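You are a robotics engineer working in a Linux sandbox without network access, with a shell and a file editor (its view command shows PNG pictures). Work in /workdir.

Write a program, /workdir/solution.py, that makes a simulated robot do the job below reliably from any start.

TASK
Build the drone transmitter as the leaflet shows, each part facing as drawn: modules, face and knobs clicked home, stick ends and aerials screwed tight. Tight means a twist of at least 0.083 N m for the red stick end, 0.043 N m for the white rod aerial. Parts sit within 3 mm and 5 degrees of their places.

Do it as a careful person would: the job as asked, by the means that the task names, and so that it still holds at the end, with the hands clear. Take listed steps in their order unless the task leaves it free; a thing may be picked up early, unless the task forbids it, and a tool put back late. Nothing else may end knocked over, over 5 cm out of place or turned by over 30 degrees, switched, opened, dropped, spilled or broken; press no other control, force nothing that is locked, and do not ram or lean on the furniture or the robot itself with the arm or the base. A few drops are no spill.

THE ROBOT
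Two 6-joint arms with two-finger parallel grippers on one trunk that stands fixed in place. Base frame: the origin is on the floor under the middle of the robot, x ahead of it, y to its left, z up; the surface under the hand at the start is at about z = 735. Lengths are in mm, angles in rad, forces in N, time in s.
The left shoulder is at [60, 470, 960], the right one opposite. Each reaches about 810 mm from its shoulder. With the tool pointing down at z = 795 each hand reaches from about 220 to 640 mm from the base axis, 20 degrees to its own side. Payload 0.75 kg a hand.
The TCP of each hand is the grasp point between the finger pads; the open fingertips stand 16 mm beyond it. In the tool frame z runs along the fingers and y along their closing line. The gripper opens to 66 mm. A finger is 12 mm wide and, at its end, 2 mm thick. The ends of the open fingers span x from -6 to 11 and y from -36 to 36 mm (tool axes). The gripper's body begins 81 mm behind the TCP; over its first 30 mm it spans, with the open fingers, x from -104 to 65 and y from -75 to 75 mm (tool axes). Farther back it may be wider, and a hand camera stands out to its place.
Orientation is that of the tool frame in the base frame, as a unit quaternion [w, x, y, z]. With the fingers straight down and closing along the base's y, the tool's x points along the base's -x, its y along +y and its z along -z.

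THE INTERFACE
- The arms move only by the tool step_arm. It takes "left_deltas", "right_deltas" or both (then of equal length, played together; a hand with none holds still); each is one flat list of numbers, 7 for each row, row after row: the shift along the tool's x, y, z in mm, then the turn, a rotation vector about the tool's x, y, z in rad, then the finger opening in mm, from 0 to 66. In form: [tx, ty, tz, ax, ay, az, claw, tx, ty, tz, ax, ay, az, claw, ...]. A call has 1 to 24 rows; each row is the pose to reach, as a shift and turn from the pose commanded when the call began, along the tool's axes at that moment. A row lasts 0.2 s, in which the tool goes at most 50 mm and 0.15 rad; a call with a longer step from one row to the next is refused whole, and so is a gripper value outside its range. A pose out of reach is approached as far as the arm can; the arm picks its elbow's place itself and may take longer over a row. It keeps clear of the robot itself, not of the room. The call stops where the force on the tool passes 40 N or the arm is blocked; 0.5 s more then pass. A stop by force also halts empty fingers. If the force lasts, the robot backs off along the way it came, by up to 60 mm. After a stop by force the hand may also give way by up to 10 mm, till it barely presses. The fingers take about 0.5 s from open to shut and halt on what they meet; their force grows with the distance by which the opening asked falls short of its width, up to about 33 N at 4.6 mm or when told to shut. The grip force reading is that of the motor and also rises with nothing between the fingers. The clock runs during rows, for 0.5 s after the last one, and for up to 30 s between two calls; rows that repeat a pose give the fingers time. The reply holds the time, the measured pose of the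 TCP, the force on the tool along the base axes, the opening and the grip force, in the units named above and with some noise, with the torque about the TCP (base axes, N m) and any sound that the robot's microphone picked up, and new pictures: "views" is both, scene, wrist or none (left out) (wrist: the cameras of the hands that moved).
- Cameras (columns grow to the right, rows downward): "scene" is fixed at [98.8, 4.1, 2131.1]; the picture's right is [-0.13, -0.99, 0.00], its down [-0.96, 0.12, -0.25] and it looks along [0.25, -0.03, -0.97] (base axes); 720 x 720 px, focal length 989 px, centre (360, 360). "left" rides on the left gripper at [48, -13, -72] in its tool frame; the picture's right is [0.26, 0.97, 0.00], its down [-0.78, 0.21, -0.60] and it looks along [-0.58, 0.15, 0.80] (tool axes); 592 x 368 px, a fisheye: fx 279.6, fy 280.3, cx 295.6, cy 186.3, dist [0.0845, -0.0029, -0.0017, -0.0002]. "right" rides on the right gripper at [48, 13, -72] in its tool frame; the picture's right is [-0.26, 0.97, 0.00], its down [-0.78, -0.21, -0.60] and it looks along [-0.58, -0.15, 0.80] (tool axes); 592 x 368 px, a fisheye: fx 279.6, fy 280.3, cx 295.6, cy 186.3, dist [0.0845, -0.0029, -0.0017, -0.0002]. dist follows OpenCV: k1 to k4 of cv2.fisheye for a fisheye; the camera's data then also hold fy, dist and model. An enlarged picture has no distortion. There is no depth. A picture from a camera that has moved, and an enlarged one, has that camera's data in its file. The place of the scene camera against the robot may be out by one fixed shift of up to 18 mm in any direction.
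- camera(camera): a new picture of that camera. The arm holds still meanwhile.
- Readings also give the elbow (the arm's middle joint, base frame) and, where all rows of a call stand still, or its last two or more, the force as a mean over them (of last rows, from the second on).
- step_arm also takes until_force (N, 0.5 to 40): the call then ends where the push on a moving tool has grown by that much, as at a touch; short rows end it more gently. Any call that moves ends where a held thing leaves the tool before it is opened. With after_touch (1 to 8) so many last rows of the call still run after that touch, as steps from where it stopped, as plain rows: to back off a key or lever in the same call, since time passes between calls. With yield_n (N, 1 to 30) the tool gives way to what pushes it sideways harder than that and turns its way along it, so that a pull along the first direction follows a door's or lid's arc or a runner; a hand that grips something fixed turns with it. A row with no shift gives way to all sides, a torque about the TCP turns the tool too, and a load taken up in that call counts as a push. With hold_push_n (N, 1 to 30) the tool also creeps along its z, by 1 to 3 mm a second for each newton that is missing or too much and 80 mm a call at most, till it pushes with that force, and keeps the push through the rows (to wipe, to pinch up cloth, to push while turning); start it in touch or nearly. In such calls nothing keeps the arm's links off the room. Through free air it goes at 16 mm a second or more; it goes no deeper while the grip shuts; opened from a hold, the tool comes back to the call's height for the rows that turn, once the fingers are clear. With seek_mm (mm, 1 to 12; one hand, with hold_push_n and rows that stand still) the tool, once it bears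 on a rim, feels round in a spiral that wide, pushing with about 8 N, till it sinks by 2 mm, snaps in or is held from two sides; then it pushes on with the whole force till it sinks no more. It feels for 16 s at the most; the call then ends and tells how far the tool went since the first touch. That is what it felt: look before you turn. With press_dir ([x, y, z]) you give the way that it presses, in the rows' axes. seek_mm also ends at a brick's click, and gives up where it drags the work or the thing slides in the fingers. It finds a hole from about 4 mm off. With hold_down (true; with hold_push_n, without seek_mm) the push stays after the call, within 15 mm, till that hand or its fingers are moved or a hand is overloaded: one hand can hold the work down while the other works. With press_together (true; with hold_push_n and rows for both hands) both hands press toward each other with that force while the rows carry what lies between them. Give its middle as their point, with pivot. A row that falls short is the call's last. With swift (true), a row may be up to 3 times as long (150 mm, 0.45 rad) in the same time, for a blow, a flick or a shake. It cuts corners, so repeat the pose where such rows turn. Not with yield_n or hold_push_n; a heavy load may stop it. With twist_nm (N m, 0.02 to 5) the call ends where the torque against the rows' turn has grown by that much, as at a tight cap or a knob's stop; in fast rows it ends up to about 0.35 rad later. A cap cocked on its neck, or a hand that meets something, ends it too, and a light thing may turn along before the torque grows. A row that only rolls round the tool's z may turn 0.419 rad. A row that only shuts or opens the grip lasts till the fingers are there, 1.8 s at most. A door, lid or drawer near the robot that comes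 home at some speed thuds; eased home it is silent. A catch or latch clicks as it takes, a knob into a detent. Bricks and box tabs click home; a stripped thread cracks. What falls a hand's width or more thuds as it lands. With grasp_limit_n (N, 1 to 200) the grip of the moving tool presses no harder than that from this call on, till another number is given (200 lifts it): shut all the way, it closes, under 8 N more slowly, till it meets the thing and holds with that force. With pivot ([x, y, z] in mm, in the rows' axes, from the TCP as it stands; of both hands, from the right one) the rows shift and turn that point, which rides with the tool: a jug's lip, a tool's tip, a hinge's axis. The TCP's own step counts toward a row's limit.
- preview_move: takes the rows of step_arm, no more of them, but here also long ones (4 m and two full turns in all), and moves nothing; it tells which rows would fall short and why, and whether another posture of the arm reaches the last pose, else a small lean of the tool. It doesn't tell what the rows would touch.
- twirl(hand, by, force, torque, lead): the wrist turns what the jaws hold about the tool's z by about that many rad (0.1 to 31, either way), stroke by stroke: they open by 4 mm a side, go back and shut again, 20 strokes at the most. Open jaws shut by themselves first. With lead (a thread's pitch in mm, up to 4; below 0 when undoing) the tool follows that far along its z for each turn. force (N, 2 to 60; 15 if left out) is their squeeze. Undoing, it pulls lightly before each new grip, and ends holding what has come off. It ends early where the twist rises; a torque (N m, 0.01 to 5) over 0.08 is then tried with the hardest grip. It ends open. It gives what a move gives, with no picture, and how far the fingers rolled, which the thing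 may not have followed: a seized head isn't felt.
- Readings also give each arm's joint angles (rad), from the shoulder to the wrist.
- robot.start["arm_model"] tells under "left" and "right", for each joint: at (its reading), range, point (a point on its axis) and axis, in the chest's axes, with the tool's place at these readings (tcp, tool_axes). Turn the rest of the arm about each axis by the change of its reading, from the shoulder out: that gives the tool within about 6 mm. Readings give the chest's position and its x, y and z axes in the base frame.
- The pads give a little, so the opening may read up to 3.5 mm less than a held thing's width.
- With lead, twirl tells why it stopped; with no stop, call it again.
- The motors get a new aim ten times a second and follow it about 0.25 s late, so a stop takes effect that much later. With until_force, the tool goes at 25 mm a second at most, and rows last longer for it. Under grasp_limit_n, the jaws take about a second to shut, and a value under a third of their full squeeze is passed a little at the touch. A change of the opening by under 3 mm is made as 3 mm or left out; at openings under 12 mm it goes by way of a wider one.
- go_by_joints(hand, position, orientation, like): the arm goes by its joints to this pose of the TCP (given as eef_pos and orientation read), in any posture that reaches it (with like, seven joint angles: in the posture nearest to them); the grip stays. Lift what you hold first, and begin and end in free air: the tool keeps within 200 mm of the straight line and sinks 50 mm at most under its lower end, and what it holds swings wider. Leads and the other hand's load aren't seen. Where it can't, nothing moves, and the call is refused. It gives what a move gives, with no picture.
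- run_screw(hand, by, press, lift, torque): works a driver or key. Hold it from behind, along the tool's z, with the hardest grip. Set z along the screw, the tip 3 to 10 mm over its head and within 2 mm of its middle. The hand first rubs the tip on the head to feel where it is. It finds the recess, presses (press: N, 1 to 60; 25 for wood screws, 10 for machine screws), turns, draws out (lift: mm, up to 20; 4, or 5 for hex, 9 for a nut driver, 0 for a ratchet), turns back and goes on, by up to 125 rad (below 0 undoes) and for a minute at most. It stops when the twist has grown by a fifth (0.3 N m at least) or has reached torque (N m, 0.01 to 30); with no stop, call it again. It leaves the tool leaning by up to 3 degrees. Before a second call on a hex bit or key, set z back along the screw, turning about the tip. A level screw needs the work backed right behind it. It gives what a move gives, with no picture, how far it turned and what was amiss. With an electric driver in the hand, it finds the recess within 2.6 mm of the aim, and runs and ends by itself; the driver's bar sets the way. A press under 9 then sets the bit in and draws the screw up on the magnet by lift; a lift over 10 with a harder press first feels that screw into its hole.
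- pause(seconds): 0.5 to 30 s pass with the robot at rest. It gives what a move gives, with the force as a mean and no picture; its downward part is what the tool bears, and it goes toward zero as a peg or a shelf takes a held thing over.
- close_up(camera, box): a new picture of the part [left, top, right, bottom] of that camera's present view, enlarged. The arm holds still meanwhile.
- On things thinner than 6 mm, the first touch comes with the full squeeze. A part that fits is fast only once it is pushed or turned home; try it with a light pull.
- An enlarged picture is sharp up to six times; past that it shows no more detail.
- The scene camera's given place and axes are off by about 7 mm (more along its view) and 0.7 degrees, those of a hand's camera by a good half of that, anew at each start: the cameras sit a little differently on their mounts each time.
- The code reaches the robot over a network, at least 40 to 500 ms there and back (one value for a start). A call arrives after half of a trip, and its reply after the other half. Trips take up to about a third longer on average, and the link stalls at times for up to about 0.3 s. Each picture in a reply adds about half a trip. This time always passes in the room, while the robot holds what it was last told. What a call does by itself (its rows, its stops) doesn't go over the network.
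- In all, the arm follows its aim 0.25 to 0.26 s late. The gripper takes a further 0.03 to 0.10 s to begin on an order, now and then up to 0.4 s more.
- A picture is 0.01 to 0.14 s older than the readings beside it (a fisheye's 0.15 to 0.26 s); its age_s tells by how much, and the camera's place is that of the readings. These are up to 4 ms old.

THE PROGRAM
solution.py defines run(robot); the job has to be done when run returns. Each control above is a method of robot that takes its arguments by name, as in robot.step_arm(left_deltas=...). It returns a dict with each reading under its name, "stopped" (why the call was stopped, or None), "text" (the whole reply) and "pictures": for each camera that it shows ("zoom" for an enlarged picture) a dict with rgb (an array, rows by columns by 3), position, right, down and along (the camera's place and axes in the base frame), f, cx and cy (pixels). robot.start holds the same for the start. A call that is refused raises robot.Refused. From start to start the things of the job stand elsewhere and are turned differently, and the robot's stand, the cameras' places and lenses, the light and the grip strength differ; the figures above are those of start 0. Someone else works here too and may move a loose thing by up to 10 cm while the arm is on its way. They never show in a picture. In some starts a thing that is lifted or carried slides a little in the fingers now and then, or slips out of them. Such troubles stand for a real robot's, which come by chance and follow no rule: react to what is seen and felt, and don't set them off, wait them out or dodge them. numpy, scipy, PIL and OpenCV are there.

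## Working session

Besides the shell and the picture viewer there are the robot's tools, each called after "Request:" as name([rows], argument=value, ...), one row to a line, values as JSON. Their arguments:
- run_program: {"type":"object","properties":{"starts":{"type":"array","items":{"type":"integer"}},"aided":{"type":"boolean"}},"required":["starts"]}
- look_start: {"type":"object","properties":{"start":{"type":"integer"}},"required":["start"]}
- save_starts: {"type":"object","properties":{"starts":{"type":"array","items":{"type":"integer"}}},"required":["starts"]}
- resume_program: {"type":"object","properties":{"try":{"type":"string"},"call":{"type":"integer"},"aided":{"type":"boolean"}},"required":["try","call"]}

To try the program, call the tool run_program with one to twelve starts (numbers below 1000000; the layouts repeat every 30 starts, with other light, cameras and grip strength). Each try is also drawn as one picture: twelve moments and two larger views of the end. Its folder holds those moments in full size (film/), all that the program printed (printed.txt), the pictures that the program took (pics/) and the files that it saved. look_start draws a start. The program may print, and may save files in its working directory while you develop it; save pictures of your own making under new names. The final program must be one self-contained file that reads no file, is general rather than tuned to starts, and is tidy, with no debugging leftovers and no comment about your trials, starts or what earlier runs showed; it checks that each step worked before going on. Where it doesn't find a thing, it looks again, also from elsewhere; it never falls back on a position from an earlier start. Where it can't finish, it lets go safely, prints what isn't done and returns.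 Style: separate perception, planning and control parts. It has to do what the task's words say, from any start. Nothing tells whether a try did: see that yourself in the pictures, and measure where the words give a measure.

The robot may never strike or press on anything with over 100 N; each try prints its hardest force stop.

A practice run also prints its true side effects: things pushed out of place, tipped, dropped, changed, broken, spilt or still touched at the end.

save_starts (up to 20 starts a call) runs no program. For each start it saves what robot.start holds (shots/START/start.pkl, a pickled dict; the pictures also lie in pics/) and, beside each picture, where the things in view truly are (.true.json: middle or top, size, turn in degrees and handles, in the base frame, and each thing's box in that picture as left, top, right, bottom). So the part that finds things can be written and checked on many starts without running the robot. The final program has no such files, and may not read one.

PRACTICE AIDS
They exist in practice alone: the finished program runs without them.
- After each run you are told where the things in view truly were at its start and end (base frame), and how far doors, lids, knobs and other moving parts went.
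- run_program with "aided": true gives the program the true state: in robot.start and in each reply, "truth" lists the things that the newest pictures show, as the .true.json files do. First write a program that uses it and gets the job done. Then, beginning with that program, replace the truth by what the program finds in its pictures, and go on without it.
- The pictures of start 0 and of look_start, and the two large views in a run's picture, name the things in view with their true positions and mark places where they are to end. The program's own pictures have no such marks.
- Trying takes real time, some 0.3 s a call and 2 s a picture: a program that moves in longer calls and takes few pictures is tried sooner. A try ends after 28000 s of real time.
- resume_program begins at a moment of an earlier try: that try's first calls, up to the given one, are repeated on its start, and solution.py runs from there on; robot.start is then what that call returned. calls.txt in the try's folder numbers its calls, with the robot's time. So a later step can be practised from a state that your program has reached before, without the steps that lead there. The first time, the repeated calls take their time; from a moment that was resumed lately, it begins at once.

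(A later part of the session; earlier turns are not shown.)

```bash
cd /workdir && cat src/40_fit.py src/42_colours.py src/45_scene.py
```

```text
# =============================================================================
# Perception: fitting a shape to the edges in a picture
# =============================================================================

def shaded(material, normals):
    """The tone that faces of these materials and directions are expected to have."""
    return np.log(ALBEDO[material] * (0.55 + 0.45 * np.clip(normals[:, 2:], -0.3, 1)) + 25)


class Outline:
    """Points on the edges of a mesh that a view shows, and the steps in colour found across them."""

    def __init__(self, view, mesh, T, others=(), count=500):
        self.view = view
        to_camera = inverse(view.T) @ T
        eye = inverse(to_camera)[:3, 3]
        front = ((eye - mesh.quads[:, 0]) * mesh.normals).sum(1) > 0
        a, b = front[mesh.sides.T]
        chosen = np.flatnonzero((mesh.crease & (a | b)) | (a != b))
        ends = apply(to_camera, mesh.edges[chosen])
        seen = view.pixels(ends)
        keep = (ends[..., 2].min(1) > 15) & (seen.max(1) > 0).all(1) & (seen.min(1) < view.size).all(1)
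        chosen, lengths = chosen[keep], np.minimum(norm(seen[keep, 1] - seen[keep, 0]), 600)
        total = np.r_[0, np.cumsum(lengths)]
        spacing = max(total[-1] / (2 * count), 3.0)
        marks = np.arange(spacing / 2, total[-1], spacing)
        k = np.searchsorted(total, marks) - 1
        self.edge, self.fraction = chosen[k], (marks - total[k]) / lengths[k]
        self.points, self.tangents = self.on_mesh(mesh)
        pixels, normals, local = self.project(T)

        quads = np.concatenate([apply(to_camera, mesh.quads)] + [view.local(other.quads) for other in others])
        holes = np.concatenate([np.zeros(len(mesh.quads), bool)]
                               + [other.material == MATERIAL["open"] for other in others] + [[False]])
        tones = np.concatenate([shaded(mesh.material, mesh.normals @ T[:3, :3].T)]
                               + [shaded(other.material, other.normals) for other in others]
                               + [shaded([MATERIAL["mat"]], EZ[None])])
        both = np.concatenate([pixels - normals, pixels + normals])
        depth, face = cast(quads, view.rays(both))
        through = holes[face]
        depth[through], face[through] = cast(quads[:len(mesh.quads)], view.rays(both[through]))
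        depth, face = depth.reshape(2, -1), face.reshape(2, -1)
        own = (face >= 0) & (face < len(mesh.quads))
        slack = 0.6 + 4 * local[:, 2] / view.f + 9 * ~mesh.crease[self.edge]
        keep = (view.inside(pixels, 4) & (depth.min(0) > local[:, 2] - slack)
                & (own & (depth < local[:, 2] + 3 * slack)).any(0) & (face[0] != face[1]))
        if view.hand is not None:
            wide = np.concatenate([pixels - 5 * normals, pixels + 5 * normals])
            keep &= np.isinf(cast(view.hand.quads, view.rays(wide))[0]).reshape(2, -1).all(0)
        self.contrast = tones[face[1]] - tones[face[0]]
        self.only(keep)

    def on_mesh(self, mesh):
        start, end = mesh.edges[self.edge, 0], mesh.edges[self.edge, 1]
        return start + (end - start) * self.fraction[:, None], unit(end - start)

    def project(self, T):
        to_camera = inverse(self.view.T) @ T
        local = apply(to_camera, self.points)
        pixels = self.view.pixels(local)
        along = unit(self.view.pixels(local + 0.05 * self.tangents @ to_camera[:3, :3].T) - pixels)
        return pixels, np.c_[-along[:, 1], along[:, 0]], local

    def only(self, keep):
        self.contrast, self.edge, self.fraction = self.contrast[keep], self.edge[keep], self.fraction[keep]
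        self.points, self.tangents = self.points[keep], self.tangents[keep]

    def slopes(self, T):
        """How many pixels each point moves across its edge by a nudge of T."""
        _, normals, local = self.project(T)
        pull = np.c_[normals, -(normals * local[:, :2]).sum(1) / local[:, 2]] * (self.view.f / local[:, 2:])
        pull = pull @ self.view.T[:3, :3].T
        return np.c_[pull, np.cross(self.points @ T[:3, :3].T, pull)]

    def search(self, T, reach):
        """Finds the steps in colour within reach pixels across each point, and how well they suit it."""
        self.origin, self.normals, _ = self.project(T)
        self.stride = max(1.0, reach / 40)
        steps = np.arange(-np.ceil(reach / self.stride) - 2, np.ceil(reach / self.stride) + 2.1) * self.stride
        line = self.origin[:, None] + steps[None, :, None] * self.normals[:, None]
        along = np.c_[self.normals[:, 1], -self.normals[:, 0]][:, None]
        profile = sum(sample(self.view.tone, line + side * along) for side in (-2, 0, 2)) / 3
        change = profile[:, 2:] - profile[:, :-2]
        size = norm(change)
        expected = norm(self.contrast)[:, None]
        agree = (change * self.contrast[:, None]).sum(2) / np.maximum(size * expected, 1e-6)
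        trust = np.clip(expected / 0.4, 0, 0.85)
        faint = np.maximum(0.08, 0.12 * expected)
        suit = size ** 2 / (size ** 2 + faint ** 2) * (1 - trust + trust * np.clip(agree + 0.3, 0, 1))
        before, middle, after = size[:, :-2], size[:, 1:-1], size[:, 2:]
        peak = (middle > before) & (middle >= after)
        vertex = 0.5 * (before - after) / np.minimum(before - 2 * middle + after, -1e-9)
        self.offsets = steps[2:-2] + self.stride * np.where(peak, vertex, 0)
        self.suit = suit[:, 1:-1] * peak

    def scores(self, moves, spread):
        """How well the edges suit after each of many moves (pixels across, one row for each)."""
        width = self.suit.shape[1]
        table = np.zeros_like(self.suit)
        padded = np.pad(self.suit, ((0, 0), (width, width)))
        span = min(int(2.5 * spread / self.stride) + 1, width)
        for k in range(-span, span + 1):
            table = np.maximum(table, padded[:, width + k:2 * width + k] * np.exp(-0.5 * (k * self.stride / spread) ** 2))
        index = np.clip(moves / self.stride + width / 2, 0, width - 1).astype(np.intp)
        return table.ravel()[index + width * np.arange(len(table))].mean(1)

    def match(self, T, spread):
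        """Each point's distance to the steps near it (pixels), its weight, and the best step's merit."""
        moved = ((self.view.project(apply(T, self.points)) - self.origin) * self.normals).sum(1)
        gap = self.offsets - moved[:, None]
        weights = self.suit * np.exp(-0.5 * (gap / spread) ** 2)
        total, best = weights.sum(1), weights.max(1)
        return (weights * gap).sum(1) / np.maximum(total, 1e-9), best * total / (total + 0.05), best


@dataclass
class Estimate:
    """A pose, the covariance of a nudge of it, and the share of its edges that a picture bore out."""
    T: np.ndarray
    cov: np.ndarray
    support: float = 0.0


def within(T, shift, turn, axes=None):
    """An estimate with these standard deviations along and about the given axes."""
    frame = np.kron(np.eye(2), np.eye(3) if axes is None else axes[:3, :3])
    spread = np.r_[np.broadcast_to(shift, 3), np.broadcast_to(turn, 3)]
    return Estimate(T, frame @ np.diag(spread ** 2 + 1e-10) @ frame.T)


TRIALS = np.r_[np.zeros((1, 6)), np.random.default_rng(1).normal(size=(1199, 6))]


def fit(view, mesh, prior, others=(), least_contrast=0.0):
    """The pose of a mesh that suits both the prior estimate and the edges in a view."""
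    def edges(T, count):
        found = Outline(view, mesh, T, others, count)
        if len(found.points) < count / 3:
            found = Outline(view, mesh, T, others, 6 * count)
        found.only(norm(found.contrast) >= least_contrast)
        return found

    T, root, stiffness = prior.T, np.linalg.cholesky(prior.cov), np.linalg.inv(prior.cov)
    per_mm = view.f / norm(view.local(apply(T, (mesh.low + mesh.high) / 2)))
    sharp = max(1.0, 0.2 * per_mm)
    spread = np.inf
    for scale in 0.4 ** np.arange(4):
        outline = edges(T, 160)
        if len(outline.points) < 12:
            return Estimate(prior.T, prior.cov)
        steps = scale * TRIALS @ root.T
        moves = steps @ outline.slopes(T).T
        spread = max(0.22 * np.sqrt((moves ** 2).mean()), sharp)
        outline.search(T, 13 * spread)
        away = steps + difference(T, prior.T)
        T = nudged(T, steps[np.argmax(outline.scores(moves, spread) - 0.004 * (away @ stiffness * away).sum(1))])
        if spread <= 1.5 * sharp:
            break
    outline = edges(T, 500)
    if len(outline.points) < 12:
        return Estimate(prior.T, prior.cov)
    outline.search(T, 4 * spread + 3)
    trust = min(1.0, 60 / len(outline.points)) / (0.7 * sharp) ** 2
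    for spread in np.r_[np.geomspace(1.3 * spread, sharp, 5), sharp]:
        miss, weights, merit = outline.match(T, spread)
        J = outline.slopes(T)
        weighted = J.T * weights * trust
        cov = np.linalg.inv(weighted @ J + stiffness)
        T = nudged(T, cov @ (1.2 * weighted @ miss + stiffness @ difference(prior.T, T)))
    return Estimate(T, (cov + cov.T) / 2, merit.mean())


def wary_fit(view, mesh, prior, others=()):
    """Like fit, but a pose that is far off the prior wins if the edges bear it out clearly better."""
    near, far = (fit(view, mesh, Estimate(prior.T, scale ** 2 * prior.cov), others) for scale in (1, 3.5))
    return far if far.support > near.support + 0.1 else near



# =============================================================================
# Perception: telling things apart by their colours
# =============================================================================

SWATCH, SWATCH_REACH = 56, 7
COLOUR_SPREAD = np.array([0.22, 0.11, 0.06], np.float32)


def appearances():
    """Each material's colours against the mat's, upright and level, under a few lights."""
    upright = np.array([0.38, 0.46, 0.57])
    lights = np.array([[upright * 0.7, upright, upright * 1.3, (upright + 1) / 2], [[0.7] * 3, [1] * 3, [1] * 3, [1] * 3]])
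    glare = np.array([[0, 0, 0, 0], [0, 0, 0.12, 0.4]])[..., None] * SHINE[:, None, None, None]
    colours = ALBEDO[:, None, None] * lights
    colours = np.log(colours + (255 - colours) * np.minimum(glare, 1) + 8) - np.log(ALBEDO[MATERIAL["mat"]] + 8)
    return (colours @ CHANNELS.T).reshape(-1, 4, 3).astype(np.float32)


APPEARANCES = appearances()


class Swatch:
    """A coarse copy of a part of a view, with the gain in likelihood if a pixel shows some material."""

    def __init__(self, view, points, others=()):
        self.view = view
        pixels = view.project(points)
        self.step = max((pixels.max(0) - pixels.min(0)).max() / SWATCH, 1.0)
        self.middle = (pixels.max(0) + pixels.min(0)) / 2
        grid = self.middle + self.step * (np.indices((SWATCH, SWATCH)).transpose(2, 1, 0) - (SWATCH - 1) / 2)
        self.rays = view.rays(grid.reshape(-1, 2))
        colours = (sample(view.colour, grid).reshape(-1, 3) - view.mat_colour).astype(np.float32)
        a, b = APPEARANCES / COLOUR_SPREAD, colours / COLOUR_SPREAD
        distance = ((a ** 2).sum(2)[..., None] - 2 * a @ b.T).min(1) + (b ** 2).sum(1)
        self.likelihood = -np.log1p(np.minimum(distance, 60) / 3)
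        self.depth, behind = np.full(len(self.rays), np.inf), np.full(len(self.rays), 2 * MATERIAL["mat"] + 1)
        for other in others:
            index, depth, label = self.draw(other, np.eye(4))
            self.depth[index], behind[index] = depth, label
        self.open = view.inside(grid.reshape(-1, 2)) & np.isinf(cast(view.hand.quads, self.rays)[0])
        self.open &= np.isfinite(self.depth) | ~off_mat(view, grid.reshape(-1, 2))
        self.gain = (self.likelihood - self.likelihood[behind, np.arange(len(behind))]) * self.open

    def draw(self, mesh, T):
        """The pixels in which a mesh would show, with their depths and labels."""
        quads = apply(inverse(self.view.T) @ T, mesh.quads)
        flat = (quads[..., :2] / np.maximum(quads[..., 2:], 1)).reshape(-1, 2)
        index = np.flatnonzero((self.rays[:, :2] >= flat.min(0)).all(1) & (self.rays[:, :2] <= flat.max(0)).all(1))
        depth, face = cast(quads, self.rays[index])
        front = depth < self.depth[index]
        face = face[front]
        return index[front], depth[front], 2 * mesh.material[face] + (mesh.normals[face] @ T[2, :3] > 0.7)

    def merit(self, mesh, T):
        """The sum of the gains where a mesh shows, and the number of those pixels."""
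        index, _, label = self.draw(mesh, T)
        return self.gain[label, index].sum(), self.open[index].sum()

    @cached_property
    def padded(self):
        return np.pad(self.gain.reshape(-1, SWATCH, SWATCH), ((0, 0),) + ((SWATCH_REACH,) * 2,) * 2).ravel()

    def best_shift(self, mesh, T):
        """The greatest merit when a mesh is slid level by a few pixels, and its pose then."""
        index, _, label = self.draw(mesh, T)
        thin, side = 1 + len(index) // 500, SWATCH + 2 * SWATCH_REACH
        shifts = np.indices((2 * SWATCH_REACH + 1,) * 2).reshape(2, -1)
        places = (label * side + index // SWATCH) * side + index % SWATCH
        merits = self.padded[places[::thin] + (shifts[1] * side + shifts[0])[:, None]].sum(1) * thin
        middle = apply(T, (mesh.low + mesh.high) / 2)
        pixel = self.view.project(middle) + self.step * (shifts[:, merits.argmax()] - SWATCH_REACH)
        return merits.max(), shifted(T, self.view.on_plane(pixel[None], middle[2])[0] - middle)


# =============================================================================
# Perception: what lies where on the table
# =============================================================================

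MAP_LOW, MAP_SIZE, MAT_CELL = np.array([100.0, -800.0]), np.array([900, 1600]), 5
LEAFLET_X = 660.0  # nothing is put down beyond this, where the leaflet stands
WORK_LOW, WORK_HIGH = np.array([190.0, -640.0]), np.array([800.0, 640.0])


def on_map(grid, points):
    """The values of a map of the table at points."""
    cells = np.clip((points[..., :2] - MAP_LOW) // MAT_CELL, 0, np.array(grid.shape) - 1).astype(int)
    return grid[cells[..., 0], cells[..., 1]]


def off_mat(view, pixels):
    """Which pixels look past the near edge or the sides of the mat."""
    points = view.on_plane(pixels)
    return (points[:, 0] < LEAFLET_X) & ~on_map(view.mat_map, points)


def silhouette(view, quads, grow=0):
    """The pixels that quads, given in the camera's frame, cover."""
    mask = np.zeros(view.size[::-1], np.uint8)
    ahead = quads[quads[..., 2].max(1) > 5]
    for corners in np.clip(view.pixels(ahead) * 4, -1e5, 1e5).astype(np.int32):
        cv2.fillConvexPoly(mask, corners, 1, shift=2)
    return cv2.dilate(mask, np.ones((2 * grow + 1,) * 2, np.uint8)) > 0


@dataclass
class Blob:
    middle: np.ndarray  # where its middle lies if that is just above the table
    corners: np.ndarray
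    area: float
    whole: bool  # hardly any of it is cut off by the fingers or the picture's border


def find_blobs(view, known):
    """Patches that are neither mat, nor fingers, nor one of the known things."""
    hidden = silhouette(view, view.hand.quads, 6)
    hidden[:2] = hidden[-2:] = hidden[:, :2] = hidden[:, -2:] = True
    rest = ~view.mat & ~hidden
    rest[rest] = ~off_mat(view, np.argwhere(rest)[:, ::-1])
    for thing in known:
        local = view.local(apply(thing.T, thing.kind.hull))
        if local[:, 2].min() > 10:
            cover = np.zeros(rest.shape, np.uint8)
            outer = cv2.convexHull(view.pixels(local).astype(np.int32))
            cv2.fillConvexPoly(cover, outer, 1)
            cv2.polylines(cover, [outer], True, 1, int(2 + 8 * view.f / local[:, 2].mean()))
            rest &= cover == 0
    rest = cv2.morphologyEx(rest.astype(np.uint8), cv2.MORPH_OPEN, np.ones((3, 3), np.uint8))
    rest = cv2.morphologyEx(rest, cv2.MORPH_CLOSE, np.ones((5, 5), np.uint8))
    count, labels, stats, middles = cv2.connectedComponentsWithStats(rest)
    rims = labels * (cv2.erode(rest, None) == 0)
    cuts = rims[cv2.dilate(hidden.astype(np.uint8), np.ones((5, 5), np.uint8)) > 0]
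    whole = np.bincount(cuts, minlength=count) < 0.12 * np.bincount(rims.ravel(), minlength=count)
    blobs = []
    for label, middle in enumerate(view.on_plane(middles[1:], TABLE_Z + 10), 1):
        left, top, width, height, pixels = stats[label]
        local = view.local(middle)
        area = pixels * local[2] ** 3 / norm(local) / view.f ** 2
        near = norm(local) < 1.9 * (view.T[2, 3] - TABLE_Z)
        if near and 60 < area < 36000 and (middle[:2] > WORK_LOW).all() and (middle[:2] < WORK_HIGH).all():
            corners = np.array([(0, 0), (0, 1), (1, 0), (1, 1)]) * (width, height) + (left, top)
            blobs.append(Blob(middle, view.on_plane(corners, TABLE_Z + 10), area, whole[label]))
    return blobs


class Scene:
    """The things found so far, the parts that have become one with the base, and where bare mat has been seen."""

    def __init__(self):
        self.things = []
        self.assembly, self.fitted = BASE, []
        self.glimpses = []  # blobs that were seen only in part or could not be told
        self.cells = MAP_LOW + (np.indices(MAP_SIZE // MAT_CELL).transpose(1, 2, 0) + 0.5) * MAT_CELL
        self.bare, self.mat = np.zeros((2, *self.cells.shape[:2]), bool)

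    def all_of(self, kind):
        return [thing for thing in self.things if thing.kind is kind]

    def besides(self, *things):
        return [thing for thing in self.things if thing not in things]

    @property
    def base(self):
        return self.all_of(self.assembly)[0]

    def lacking(self):
        """The kinds of which fewer have been found than there are."""
        return [kind for kind in (self.assembly, HOLDER, *LEAFLET_ORDER)
                if len(self.all_of(kind)) + self.fitted.count(kind) < max(len(kind.seats), 1)]

    def leads(self):
        """Where something was glimpsed that no known thing accounts for, the largest first."""
        points = []
        for blob in sorted(self.glimpses, key=lambda blob: -blob.area):
            if blob.middle[0] < LEAFLET_X and not self.around(blob.middle, 5) and all(norm(blob.middle - p) > 60 for p in points):
                points.append(blob.middle)
        self.glimpses = []
        return points[:4]

    def rack(self):
        """The holder and the aerials that stand on it."""
        holders = self.all_of(HOLDER)
        return holders + [aerial for aerial in self.all_of(AERIAL) for holder in holders
                          if aerial.upright and norm((aerial.middle - holder.middle)[:2]) < 35]

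    def astray(self, thing):
        """Whether a loose part lies on or against something where it does not belong."""
        return (thing.askew or not thing.on_table) and thing not in self.rack()

    def accounts_for(self, thing):
        """Whether a find is a known part, loose or fitted."""
        kind = thing.kind
        known = [other.T for other in self.all_of(kind)] + [self.base.T @ seat for seat in kind.seats[:self.fitted.count(kind)]]
        return any(norm(apply(T, kind.middle) - thing.middle) < 10 + kind.size / 4 for T in known)

    def expected(self, point, any_way):
        """The kinds that may turn up at a point: those that are lacking, and those that may have been moved there.

        Unless they may lie any way, the aerials that are not known to be elsewhere stand on the holder.
        """
        near = [thing.kind for thing in self.things if thing.kind.radius < 60 and thing.kind is not AERIAL
                and norm((thing.middle - point)[:2]) < 125]
        kinds = list(dict.fromkeys(self.lacking() + near))
        pinned = 2 - self.fitted.count(AERIAL) - sum(aerial not in self.rack() for aerial in self.all_of(AERIAL))
        if any_way:
            return kinds + LOADED_HOLDERS[1:pinned + 1] * (HOLDER in kinds)
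        return [LOADED_HOLDERS[pinned] if kind is HOLDER else kind for kind in kinds if kind is not AERIAL]

    def add(self, thing):
        """Takes in a thing; if its kind is complete, it stands for the nearest one of them."""
        if thing.kind in LOADED_HOLDERS:
            aerials = [Thing(AERIAL, thing.T @ seat) for seat in HOLDER_SEATS[:LOADED_HOLDERS.index(thing.kind)]]
            self.things = self.besides(*self.rack()) + [Thing(HOLDER, thing.T)] + aerials
        elif thing.kind in self.lacking():
            self.things.append(thing)
        else:
            min(self.all_of(thing.kind), key=lambda other: norm(other.middle - thing.middle)).T = thing.T

    def forget(self, thing):
        """Drops a thing that is no longer where it was; the holder and its aerials go together."""
        self.things = self.besides(*self.rack()) if thing in self.rack() else self.besides(thing)

    def join_to_base(self, thing, seat):
        base = self.base
        base.kind = self.assembly = replace(base.kind, mesh=join(base.kind.mesh, thing.kind.mesh.moved(seat)))
        self.things.remove(thing)
        self.fitted.append(thing.kind)

    def around(self, point, reach, without=None):
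        """The shapes of the things near a point."""
        return [thing.mesh for thing in self.things
                if thing is not without and norm((thing.middle - point)[:2]) < reach + thing.kind.radius]

    def note_mat(self, view):
        local = view.local(np.dstack([self.cells, np.full(self.bare.shape, TABLE_Z)]))
        pixels = view.pixels(local)
        seen = view.inside(pixels, 2) & (norm(local) < 2 * (view.T[2, 3] - TABLE_Z)) & (local[..., 2] > 0)
        mat = cv2.erode((view.mat & ~silhouette(view, view.hand.quads, 6)).astype(np.uint8), np.ones((3, 3), np.uint8))
        self.bare |= seen & (sample(mat, pixels) > 0)
        bare = cv2.morphologyEx(self.bare.astype(np.uint8), cv2.MORPH_OPEN, np.ones((3, 3), np.uint8))
        count, labels, stats, _ = cv2.connectedComponentsWithStats(bare)
        if count > 1:
            largest = (labels == 1 + stats[1:, cv2.CC_STAT_AREA].argmax()).astype(np.uint8)
            self.mat[:] = cv2.erode(cv2.fillConvexPoly(largest, cv2.convexHull(cv2.findNonZero(largest)), 1), None)

    def room(self, things):
        """A map of the distance to the nearest of some things or to the edge of the mat."""
        free = (self.mat & (self.cells[..., 0] < LEAFLET_X)).astype(np.uint8)
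        for thing in things:
            cells = (apply(thing.T, thing.kind.hull)[:, :2] - MAP_LOW) // MAT_CELL
            cv2.fillConvexPoly(free, cv2.convexHull(cells[:, ::-1].astype(np.int32)), 0)
        return cv2.distanceTransform(free, cv2.DIST_L2, 5) * MAT_CELL
```

```bash
cd /workdir && cat src/47_identify.py src/48_astray.py src/60_plan.py
```

```text
FAIR_SUPPORT, GOOD_SUPPORT, STRONG_SUPPORT = 0.33, 0.5, 0.6


def footprint(view, kind, T):
    """The area that a thing covers in a view, as measured on the table."""
    return cv2.contourArea(cv2.convexHull(
        view.on_plane(view.project(apply(T, kind.hull)), TABLE_Z + 10)[:, :2].astype(np.float32)))


def on_table(T, shift, yaw, tilt=0.004):
    """The estimate for a thing that rests on something level."""
    return within(T, [shift, shift, 0.8], [tilt, tilt, yaw])


def loosely(kind, T, shift, turn):
    """The estimate for a thing that may lie any way; a round one is left as it is turned about its axis."""
    return within(T, shift, [turn, turn, turn * bool(kind.period)], T)


def best_turns(swatch, kind, rest, period, middle):
    """The few yaws of a resting thing that suit the colours best: (merit, kind, pose) each."""
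    yaws = np.arange(0, max(period, 0.1), 15 * DEG)
    found = [swatch.best_shift(kind.mesh, kind.resting(middle, rot(EZ * yaw) @ rest)) for yaw in yaws]
    chosen = []
    for k in np.argsort([-merit for merit, _ in found]):
        if len(chosen) < 4 and all(abs(wrap(yaws[k] - yaws[other], period)) > 0.4 for other in chosen):
            chosen.append(k)
    return [(found[k][0] * kind.favour, kind, found[k][1]) for k in chosen]


def identify(view, blob, kinds, others, any_rest, least_support):
    """The thing that best explains a blob in an enlarged view, or None."""
    outward = blob.corners - blob.middle
    swatch = Swatch(view, blob.middle + unit(outward) * np.maximum(1.15 * norm(outward) + 6, 40)[:, None], others)
    pixel, guesses = view.project(blob.middle)[None], []
    for kind in kinds:
        for rest, period in kind.rests if any_rest else kind.rests[:1]:
            middle = view.on_plane(pixel, apply(kind.resting(blob.middle, rest), kind.middle)[2])[0]
            if 0.12 < blob.area / footprint(view, kind, kind.resting(middle, rest)) < 4:
                guesses += best_turns(swatch, kind, rest, period, middle)
    guesses.sort(key=lambda guess: -guess[0])
    fits = [(kind, fit(view, kind.mesh, on_table(T, 1.5 + kind.radius / 25, 0.12 * has_yaw(kind, T)), others))
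            for merit, kind, T in guesses[:6] if merit > 0.7 * guesses[0][0] > 0]
    if all(found.support < least_support for _, found in fits):
        return None
    _, thing = max((judge(swatch, kind, found) for kind, found in fits), key=lambda result: result[0])
    return thing if thing and in_view(view, thing) else None


def in_view(view, thing):
    return view.inside(view.project(apply(thing.T, thing.kind.skin))).mean() > 0.85


def has_yaw(kind, T):
    return bool(kind.period) or abs(T[2, 2]) < 0.5


def judge(swatch, kind, found, enough=np.inf):
    """The merit of a fit, and the thing if edges and colours bear it out, or enough of its edges alone."""
    merit, pixels = swatch.merit(kind.mesh, found.T)
    log('  judge', kind.name, 'gain %.2f support %.2f' % (merit / max(pixels, 1), found.support), level=2)  # DEV
    keep('judge', swatch.view, kind, found, found, ())  # DEV
    if found.support < (FAIR_SUPPORT if merit > 0.35 * max(pixels, 20) else enough):
        return 0.0, None
    return max(merit, 1) * kind.favour * (0.2 + found.support), Thing(kind, found.T)


def look_alike_turns(thing):
    """The axes of a thing about which half a turn leaves its outline much the same, but not the thing."""
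    if thing.kind.period:
        return [EZ] * (thing.kind.period > np.pi) if thing.upright else [EX, EY]
    return [EX] * (thing.kind.lies or not thing.upright)


def refind(view, thing, others, shift, astray):
    """The thing's pose if it is still about where it was, or None. It may turn out to lie end for end."""
    kind = thing.kind
    swatch = Swatch(view, thing.middle + 1.15 * (apply(thing.T, kind.hull) - thing.middle), others)
    yaw = min(0.1, shift / kind.radius) * has_yaw(kind, thing.T)

    def near(T):
        return wary_fit(view, kind.mesh, loosely(kind, T, shift, shift / 50) if astray else on_table(T, shift, yaw), others)

    merit, found = judge(swatch, kind, near(thing.T), GOOD_SUPPORT)
    merit *= 1.06 if thing.upright or not kind.period else 1.2
    for axis in look_alike_turns(thing):
        over = rot(np.pi * axis)
        other = judge(swatch, kind, near(thing.T @ pose(kind.middle - over @ kind.middle, over)))
        merit, found = max((merit, found), other, key=lambda result: result[0])
    return found.T if found else None


def refind_base(view, base, others, shift):
    """The base's pose if it is still about where it was, though it may have been pushed or turned; else None."""
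    mesh, prior = base.kind.mesh, on_table(base.T, shift, shift / 200)
    found = wary_fit(view, mesh, prior, others)
    if found.support < GOOD_SUPPORT:
        pushed = fit(view, mesh, on_table(fit(view, mesh, on_table(base.T, 10, 0.12), others).T, 2, 0.012), others)
        found = pushed if pushed.support > found.support + 0.1 else found
    log('  base support %.2f' % found.support, difference(found.T, base.T), level=1)  # DEV
    keep('base', view, base.kind, prior, found, others)  # DEV
    return found.T if found.support > 0.3 else None


def has_gone(view, thing):
    """Whether a view shows bare mat where a thing should be."""
    points = thing.middle + 0.6 * (apply(thing.T, thing.kind.skin) - thing.middle)
    pixels = view.project(points)
    seen = view.inside(pixels, 2) & (view.local(points)[:, 2] > 20) & np.isinf(cast(view.hand.quads, view.rays(pixels))[0])
    if seen.mean() < 0.6 or norm(view.local(thing.middle)) > 550:
        return False
    return sample(view.mat.astype(np.uint8), pixels[seen][None]).mean() > 0.8


# =============================================================================
# Perception: a part that lies any way on or against other things
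# =============================================================================

SQUARE = np.array([(-1, -1, 0), (1, -1, 0), (1, 1, 0), (-1, 1, 0)])
TUMBLES = 250  # how many turns of a part are tried, upright, on its side and upside down


def suspects(view, kind, point, others):
    """The few points near a given one at which the colours suit a kind better than they suit the known things."""
    reach = 110 + kind.size / 2
    swatch = Swatch(view, point + SQUARE * reach, others)
    shares = np.bincount(kind.mesh.material, kind.mesh.areas, len(COLOURS)) / kind.mesh.areas.sum()
    gain = np.log(np.sqrt(shares) @ np.exp(swatch.gain.reshape(len(COLOURS), 2, -1).max(1)) / np.sqrt(shares).sum())
    blur = 0.35 * kind.size * view.f / view.local(point)[2] / swatch.step
    gain = cv2.GaussianBlur(np.clip(gain, 0, 0.7).reshape(SWATCH, SWATCH), (0, 0), blur, borderType=cv2.BORDER_CONSTANT)
    rays = swatch.rays @ view.T[:3, :3].T
    points = view.T[:3, 3] + rays * (np.minimum(swatch.depth, (TABLE_Z - view.T[2, 3]) / rays[:, 2])[:, None] - 12)
    peaks = np.flatnonzero((gain == cv2.dilate(gain, None)) & (gain > 0.02))
    peaks = peaks[(norm(points[peaks] - point) < reach) & (points[peaks, 0] < LEAFLET_X)]
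    return points[peaks[np.argsort(-gain.ravel()[peaks])[:8]]]


def likely_poses(swatch, kind, point, rests):
    """The few poses of a thing near a point, and roughly in one of some rests, that suit the colours best."""
    dice = np.random.default_rng(0)

    def tried(middle, rotation):
        return swatch.best_shift(kind.mesh, pose(middle - rotation @ kind.middle, rotation))

    def varied(T, spread):
        return tried(apply(T, kind.middle), rot(dice.normal(0, spread, 3)) @ T[:3, :3])

    guesses = [tried(point, rot(dice.normal(0, 0.3, 3)) @ rot(EZ * dice.uniform(0, 2 * np.pi)) @ rest)
               for rest in itertools.islice(itertools.cycle(rests), TUMBLES)]
    for spread, count in ((0.2, 16), (0.1, 8), (0.05, 4)):
        guesses.sort(key=lambda guess: -guess[0])
        guesses = [max([guess] + [varied(guess[1], spread) for _ in range(10)], key=lambda guess: guess[0])
                   for guess in guesses[:count]]
    return [T for _, T in guesses]


def pushed_back(view, meshes):
    """Shapes that look the same in a view, but are so far off that they hide nothing."""
    return [mesh.moved(pose(-view.T[:3, 3], 2 * np.eye(3))) for mesh in meshes]


def fit_astray(view, kind, guesses, eye, others, enough=GOOD_SUPPORT):
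    """The support for the best fit from some poses whose distance from an eye is unsure, and the thing or None."""
    middle = apply(guesses[0], kind.middle)
    swatch, behind = Swatch(view, middle + SQUARE * (kind.size + 12), others), pushed_back(view, others)
    results = [(0.0, None)]
    for T in guesses:
        prior = loosely(kind, T, 1 + kind.size / 25, 0.08)
        prior.cov[:3, :3] += np.outer(unit(middle - eye), unit(middle - eye)) * 10 ** 2
        rough = fit(view, kind.mesh, prior, behind)
        found = fit(view, kind.mesh, loosely(kind, rough.T, 1, 0.03), others)
        thing = Thing(kind, found.T)
        if min(rough.support + 0.1, found.support) > GOOD_SUPPORT and thing.bottom > TABLE_Z - 6 and in_view(view, thing):
            results.append((found.support, judge(swatch, kind, found, enough)[1]))
    return max(results, key=lambda result: result[0] * bool(result[1]))


def find_astray(view, kind, point, others):
    """The support for the best pose of a thing near a point of an enlarged view, and the thing or None."""
    swatch = Swatch(view, point + SQUARE * (kind.size + 12), pushed_back(view, others))
    groups = [[rest for rest, _ in kind.rests if round(rest[2, 2]) == up] for up in (1, 0, -1)]
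    guesses = [T for rests in groups for T in likely_poses(swatch, kind, point, rests)]
    return fit_astray(view, kind, guesses, view.T[:3, 3], others, STRONG_SUPPORT)


# =============================================================================
# Planning: room for the hand, postures, ways
# =============================================================================

TOOL_DOWN = np.diag([-1.0, 1.0, -1.0])
LONGEST_SPAN = 599.0
JOINT_MARGIN = np.array([0.1, 0.035, 0.1, 0.1, 0.1, 0.15])
MOST_LEAN = 55 * DEG
CARRY_HEIGHT = 66.0
STAND_X, STAND_HEIGHT = 165.0, 125.0  # how far ahead and how high above the table the robot's stand reaches
FINGER_ROOM = ((7, 2.5, 0.2), (4, 2.5, 0.8), (2, 2, 3.0), (0.4, 0.4, np.inf))
BODY_ROOM = ((36, 16, 0.3), (28, 11, 1.5), (21, 6, np.inf))


def hand_points():
    """Points all over the shut hand and its track as it comes in, and the side to which each moves as it opens."""
    body = join(box(30, 75, -170, -81, "finger"), box(14, 25, -150, -62, "finger").at(52),
                box(52, 30, -111, -83, "finger").at(-52), box(61, 30, -230, -111, "finger").at(-61),
                box(40, 45, -230, -170, "finger")).surface(30)
    fine, coarse = FINGERS[1].surface(4), FINGERS[1].surface(12)
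    track = [(x, 0, z) for x in (-1, 3, 8) for z in range(-40, 16, 10)]
    finger = np.r_[fine[fine[:, 2] > 4], coarse[coarse[:, 2] <= 4], track]
    return np.r_[finger, finger * (1, -1, 1), body], np.repeat([1, -1, 0], [len(finger), len(finger), len(body)])


HAND_POINTS, HAND_SIDES = hand_points()


def hand_at(tools, openings):
    """The hand's points for poses (n, 4, 4) of the tool and openings of the fingers."""
    points = HAND_POINTS + np.multiply.outer(np.outer(openings, HAND_SIDES) / 2, EY)
    return points @ tools[:, :3, :3].transpose(0, 2, 1) + tools[:, None, :3, 3]


class Terrain:
    """The height of some things and of the robot's stand around a cloud of points."""

    def __init__(self, things, points, cell=1.0):
        flat = points[..., :2].reshape(-1, 2)
        low, high = flat.min(0) - 40, flat.max(0) + 40
        self.cell = max((high - low).max() / 400, cell)
        self.cells = tuple(np.moveaxis(((points[..., :2] - low) / self.cell).astype(int), -1, 0))
        self.above = points[..., 2] - TABLE_Z
        self.heights = np.zeros(((high - low) / self.cell).astype(int) + 1, np.float32)
        self.heights[:max(int((STAND_X - low[0]) / self.cell), 0)] = STAND_HEIGHT
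        meshes = [thing.mesh for thing in things if (np.abs(2 * thing.middle[:2] - low - high) < high - low + 230).all()]
        quads = np.concatenate([mesh.quads[mesh.normals[:, 2] > 0.01] for mesh in meshes] + [np.zeros((0, 4, 3))])
        tops = quads[..., 2].max(1) - TABLE_Z
        corners = np.round(8 * ((quads[..., :2] - low) / self.cell - 0.5))[..., ::-1].astype(np.int32)
        for k in np.argsort(tops):
            cv2.fillConvexPoly(self.heights, np.ascontiguousarray(corners[k]), float(tops[k]), shift=3)

    def under(self, margin):
        """The greatest height within a margin beside each point."""
        size = 2 * round(margin / self.cell) + 1
        return cv2.dilate(self.heights, cv2.getStructuringElement(cv2.MORPH_ELLIPSE, (size, size)))[self.cells]

    def cost(self, steps):
        """For each row of points, the sum of the costs of the steps (margin beside, margin above, cost) that it breaks."""
        total = 0.0
        for beside, above, cost in steps:
            heights = self.under(beside)
            total = total + np.where(((heights > 0) & (self.above < heights + above)).any(-1), cost, 0)
        return total


def crowding(points, things, gripped=None):
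    """A cost for each row of hand's points: inf where it hits something, 0 with ample room."""
    if len(points) == 0:
        return np.zeros(0)
    body = np.resize(HAND_SIDES == 0, points.shape[1])
    return (Terrain([thing for thing in things if thing is not gripped], points[:, ~body]).cost(FINGER_ROOM)
            + Terrain(things, points[:, body], 4.0).cost(BODY_ROOM))


def lean_of(tools):
    return np.arccos(np.clip(-tools[..., 2, 2], -1, 1))


def alike(poses, T):
    """Which poses (..., 4, 4) differ little from a given one."""
    turned = (poses[..., :3, :3] * T[:3, :3]).sum((-1, -2)) < 1 + 2 * np.cos(25 * DEG)
    return ~turned & (norm(poses[..., :3, 3] - T[:3, 3]) < 25)


def strain(arm, tools):
    """How awkward the arm's posture is at true poses (..., 4, 4) of its tool; inf out of reach."""
    q = arm.calibration.true_joints(tools)
    chain = arm.chain
    span = np.sqrt(chain.upper ** 2 + chain.fore ** 2 + 2 * chain.upper * chain.fore * np.cos(q[..., 2] - chain.crook))
    allowed = ((q > chain.low + JOINT_MARGIN) & (q < chain.high - JOINT_MARGIN)).all(-1) & (span < LONGEST_SPAN) & (span > 200)
    allowed &= (np.abs(q[..., 3]) < 1.5) & (q[..., 4] > 0.25)
    cost = (np.maximum(span - 540, 0) / 35) ** 2 + (np.maximum(280 - span, 0) / 60) ** 2
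    cost += (np.maximum(0.75 - q[..., 4], 0) / 0.25) ** 2
    cost += (np.maximum(q[..., 1] - chain.high[1] + 0.15, 0) / 0.08) ** 2
    cost += 2.5 * sum(alike(tools, failed) for failed in arm.failures)
    return np.where(allowed, cost + 0.3 * q[..., 3] ** 2 + (q[..., 5] / 2.8) ** 4, np.inf)


def viewpoint(arm, target, distance, facing=None):
    """A pose of the tool from which its camera sees a point from above, clear of the fingers, or None.

    facing is the level direction from the camera's side of the hand to the fingers, if it matters.
    """
    outward = np.arctan2(*(target - arm.chain.shoulder)[1::-1])
    yaws = outward + np.arange(-150, 151, 30) * DEG if facing is None else facing + np.arange(-20, 21, 20) * DEG
    sight = unit([-0.26, -0.07 * np.sign(arm.mount[1, 3]), 0.96])
    tools, costs = [], []
    for yaw, lean in itertools.product(yaws, np.arange(-10, 51, 5) * DEG):
        R = rot(heading(outward - np.pi / 2) * lean) @ rot(EZ * yaw) @ TOOL_DOWN
        tools.append(pose(target - R @ (distance * sight + arm.mount[:3, 3]), R))
        costs.append((np.arccos(-(R @ sight)[2]) / (25 * DEG)) ** 2 + 0.3 * norm(rotvec(R @ arm.tool[:3, :3].T)))
    costs = costs + strain(arm, np.array(tools))
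    return tools[np.argmin(costs)] if np.isfinite(costs.min()) else None


def backed(tool, height):
    """The tool drawn back along its fingers until it is so much higher."""
    moved = tool.copy()
    moved[..., :3, 3] += tool[..., :3, 2] * height / tool[..., 2:3, 2]
    return moved


def route(arm, goal, things):
    """Poses from the tool to a goal: straight up, across above everything on the way, straight down."""
    first, last = arm.calibration.true_joints(np.array([arm.tool, goal]))
    count = 2 + int(max(norm(goal[:3, 3] - arm.tool[:3, 3]) / 30, np.abs(last - first).max() / 0.2))
    tools = np.array([arm.calibration.true_tool(q) for q in np.linspace(first, last, count)])
    points = hand_at(tools, np.full(count, max(arm.gap, arm.opening)))
    if arm.load:
        points = np.concatenate([points, [apply(T @ arm.grasp, arm.load.kind.skin) for T in tools]], 1)
    floor = np.maximum(Terrain(things, points, 5.0).under(28) + 16, CARRY_HEIGHT)
    lifts = np.maximum((TABLE_Z + floor - points[..., 2]).max(1), 0)
    lifts = np.max([np.roll(np.pad(lifts, 2), k)[2:-2] for k in range(-2, 3)], 0)
    return [shifted(T, EZ * lift) for T, lift in zip(tools, lifts)] + [goal]
```

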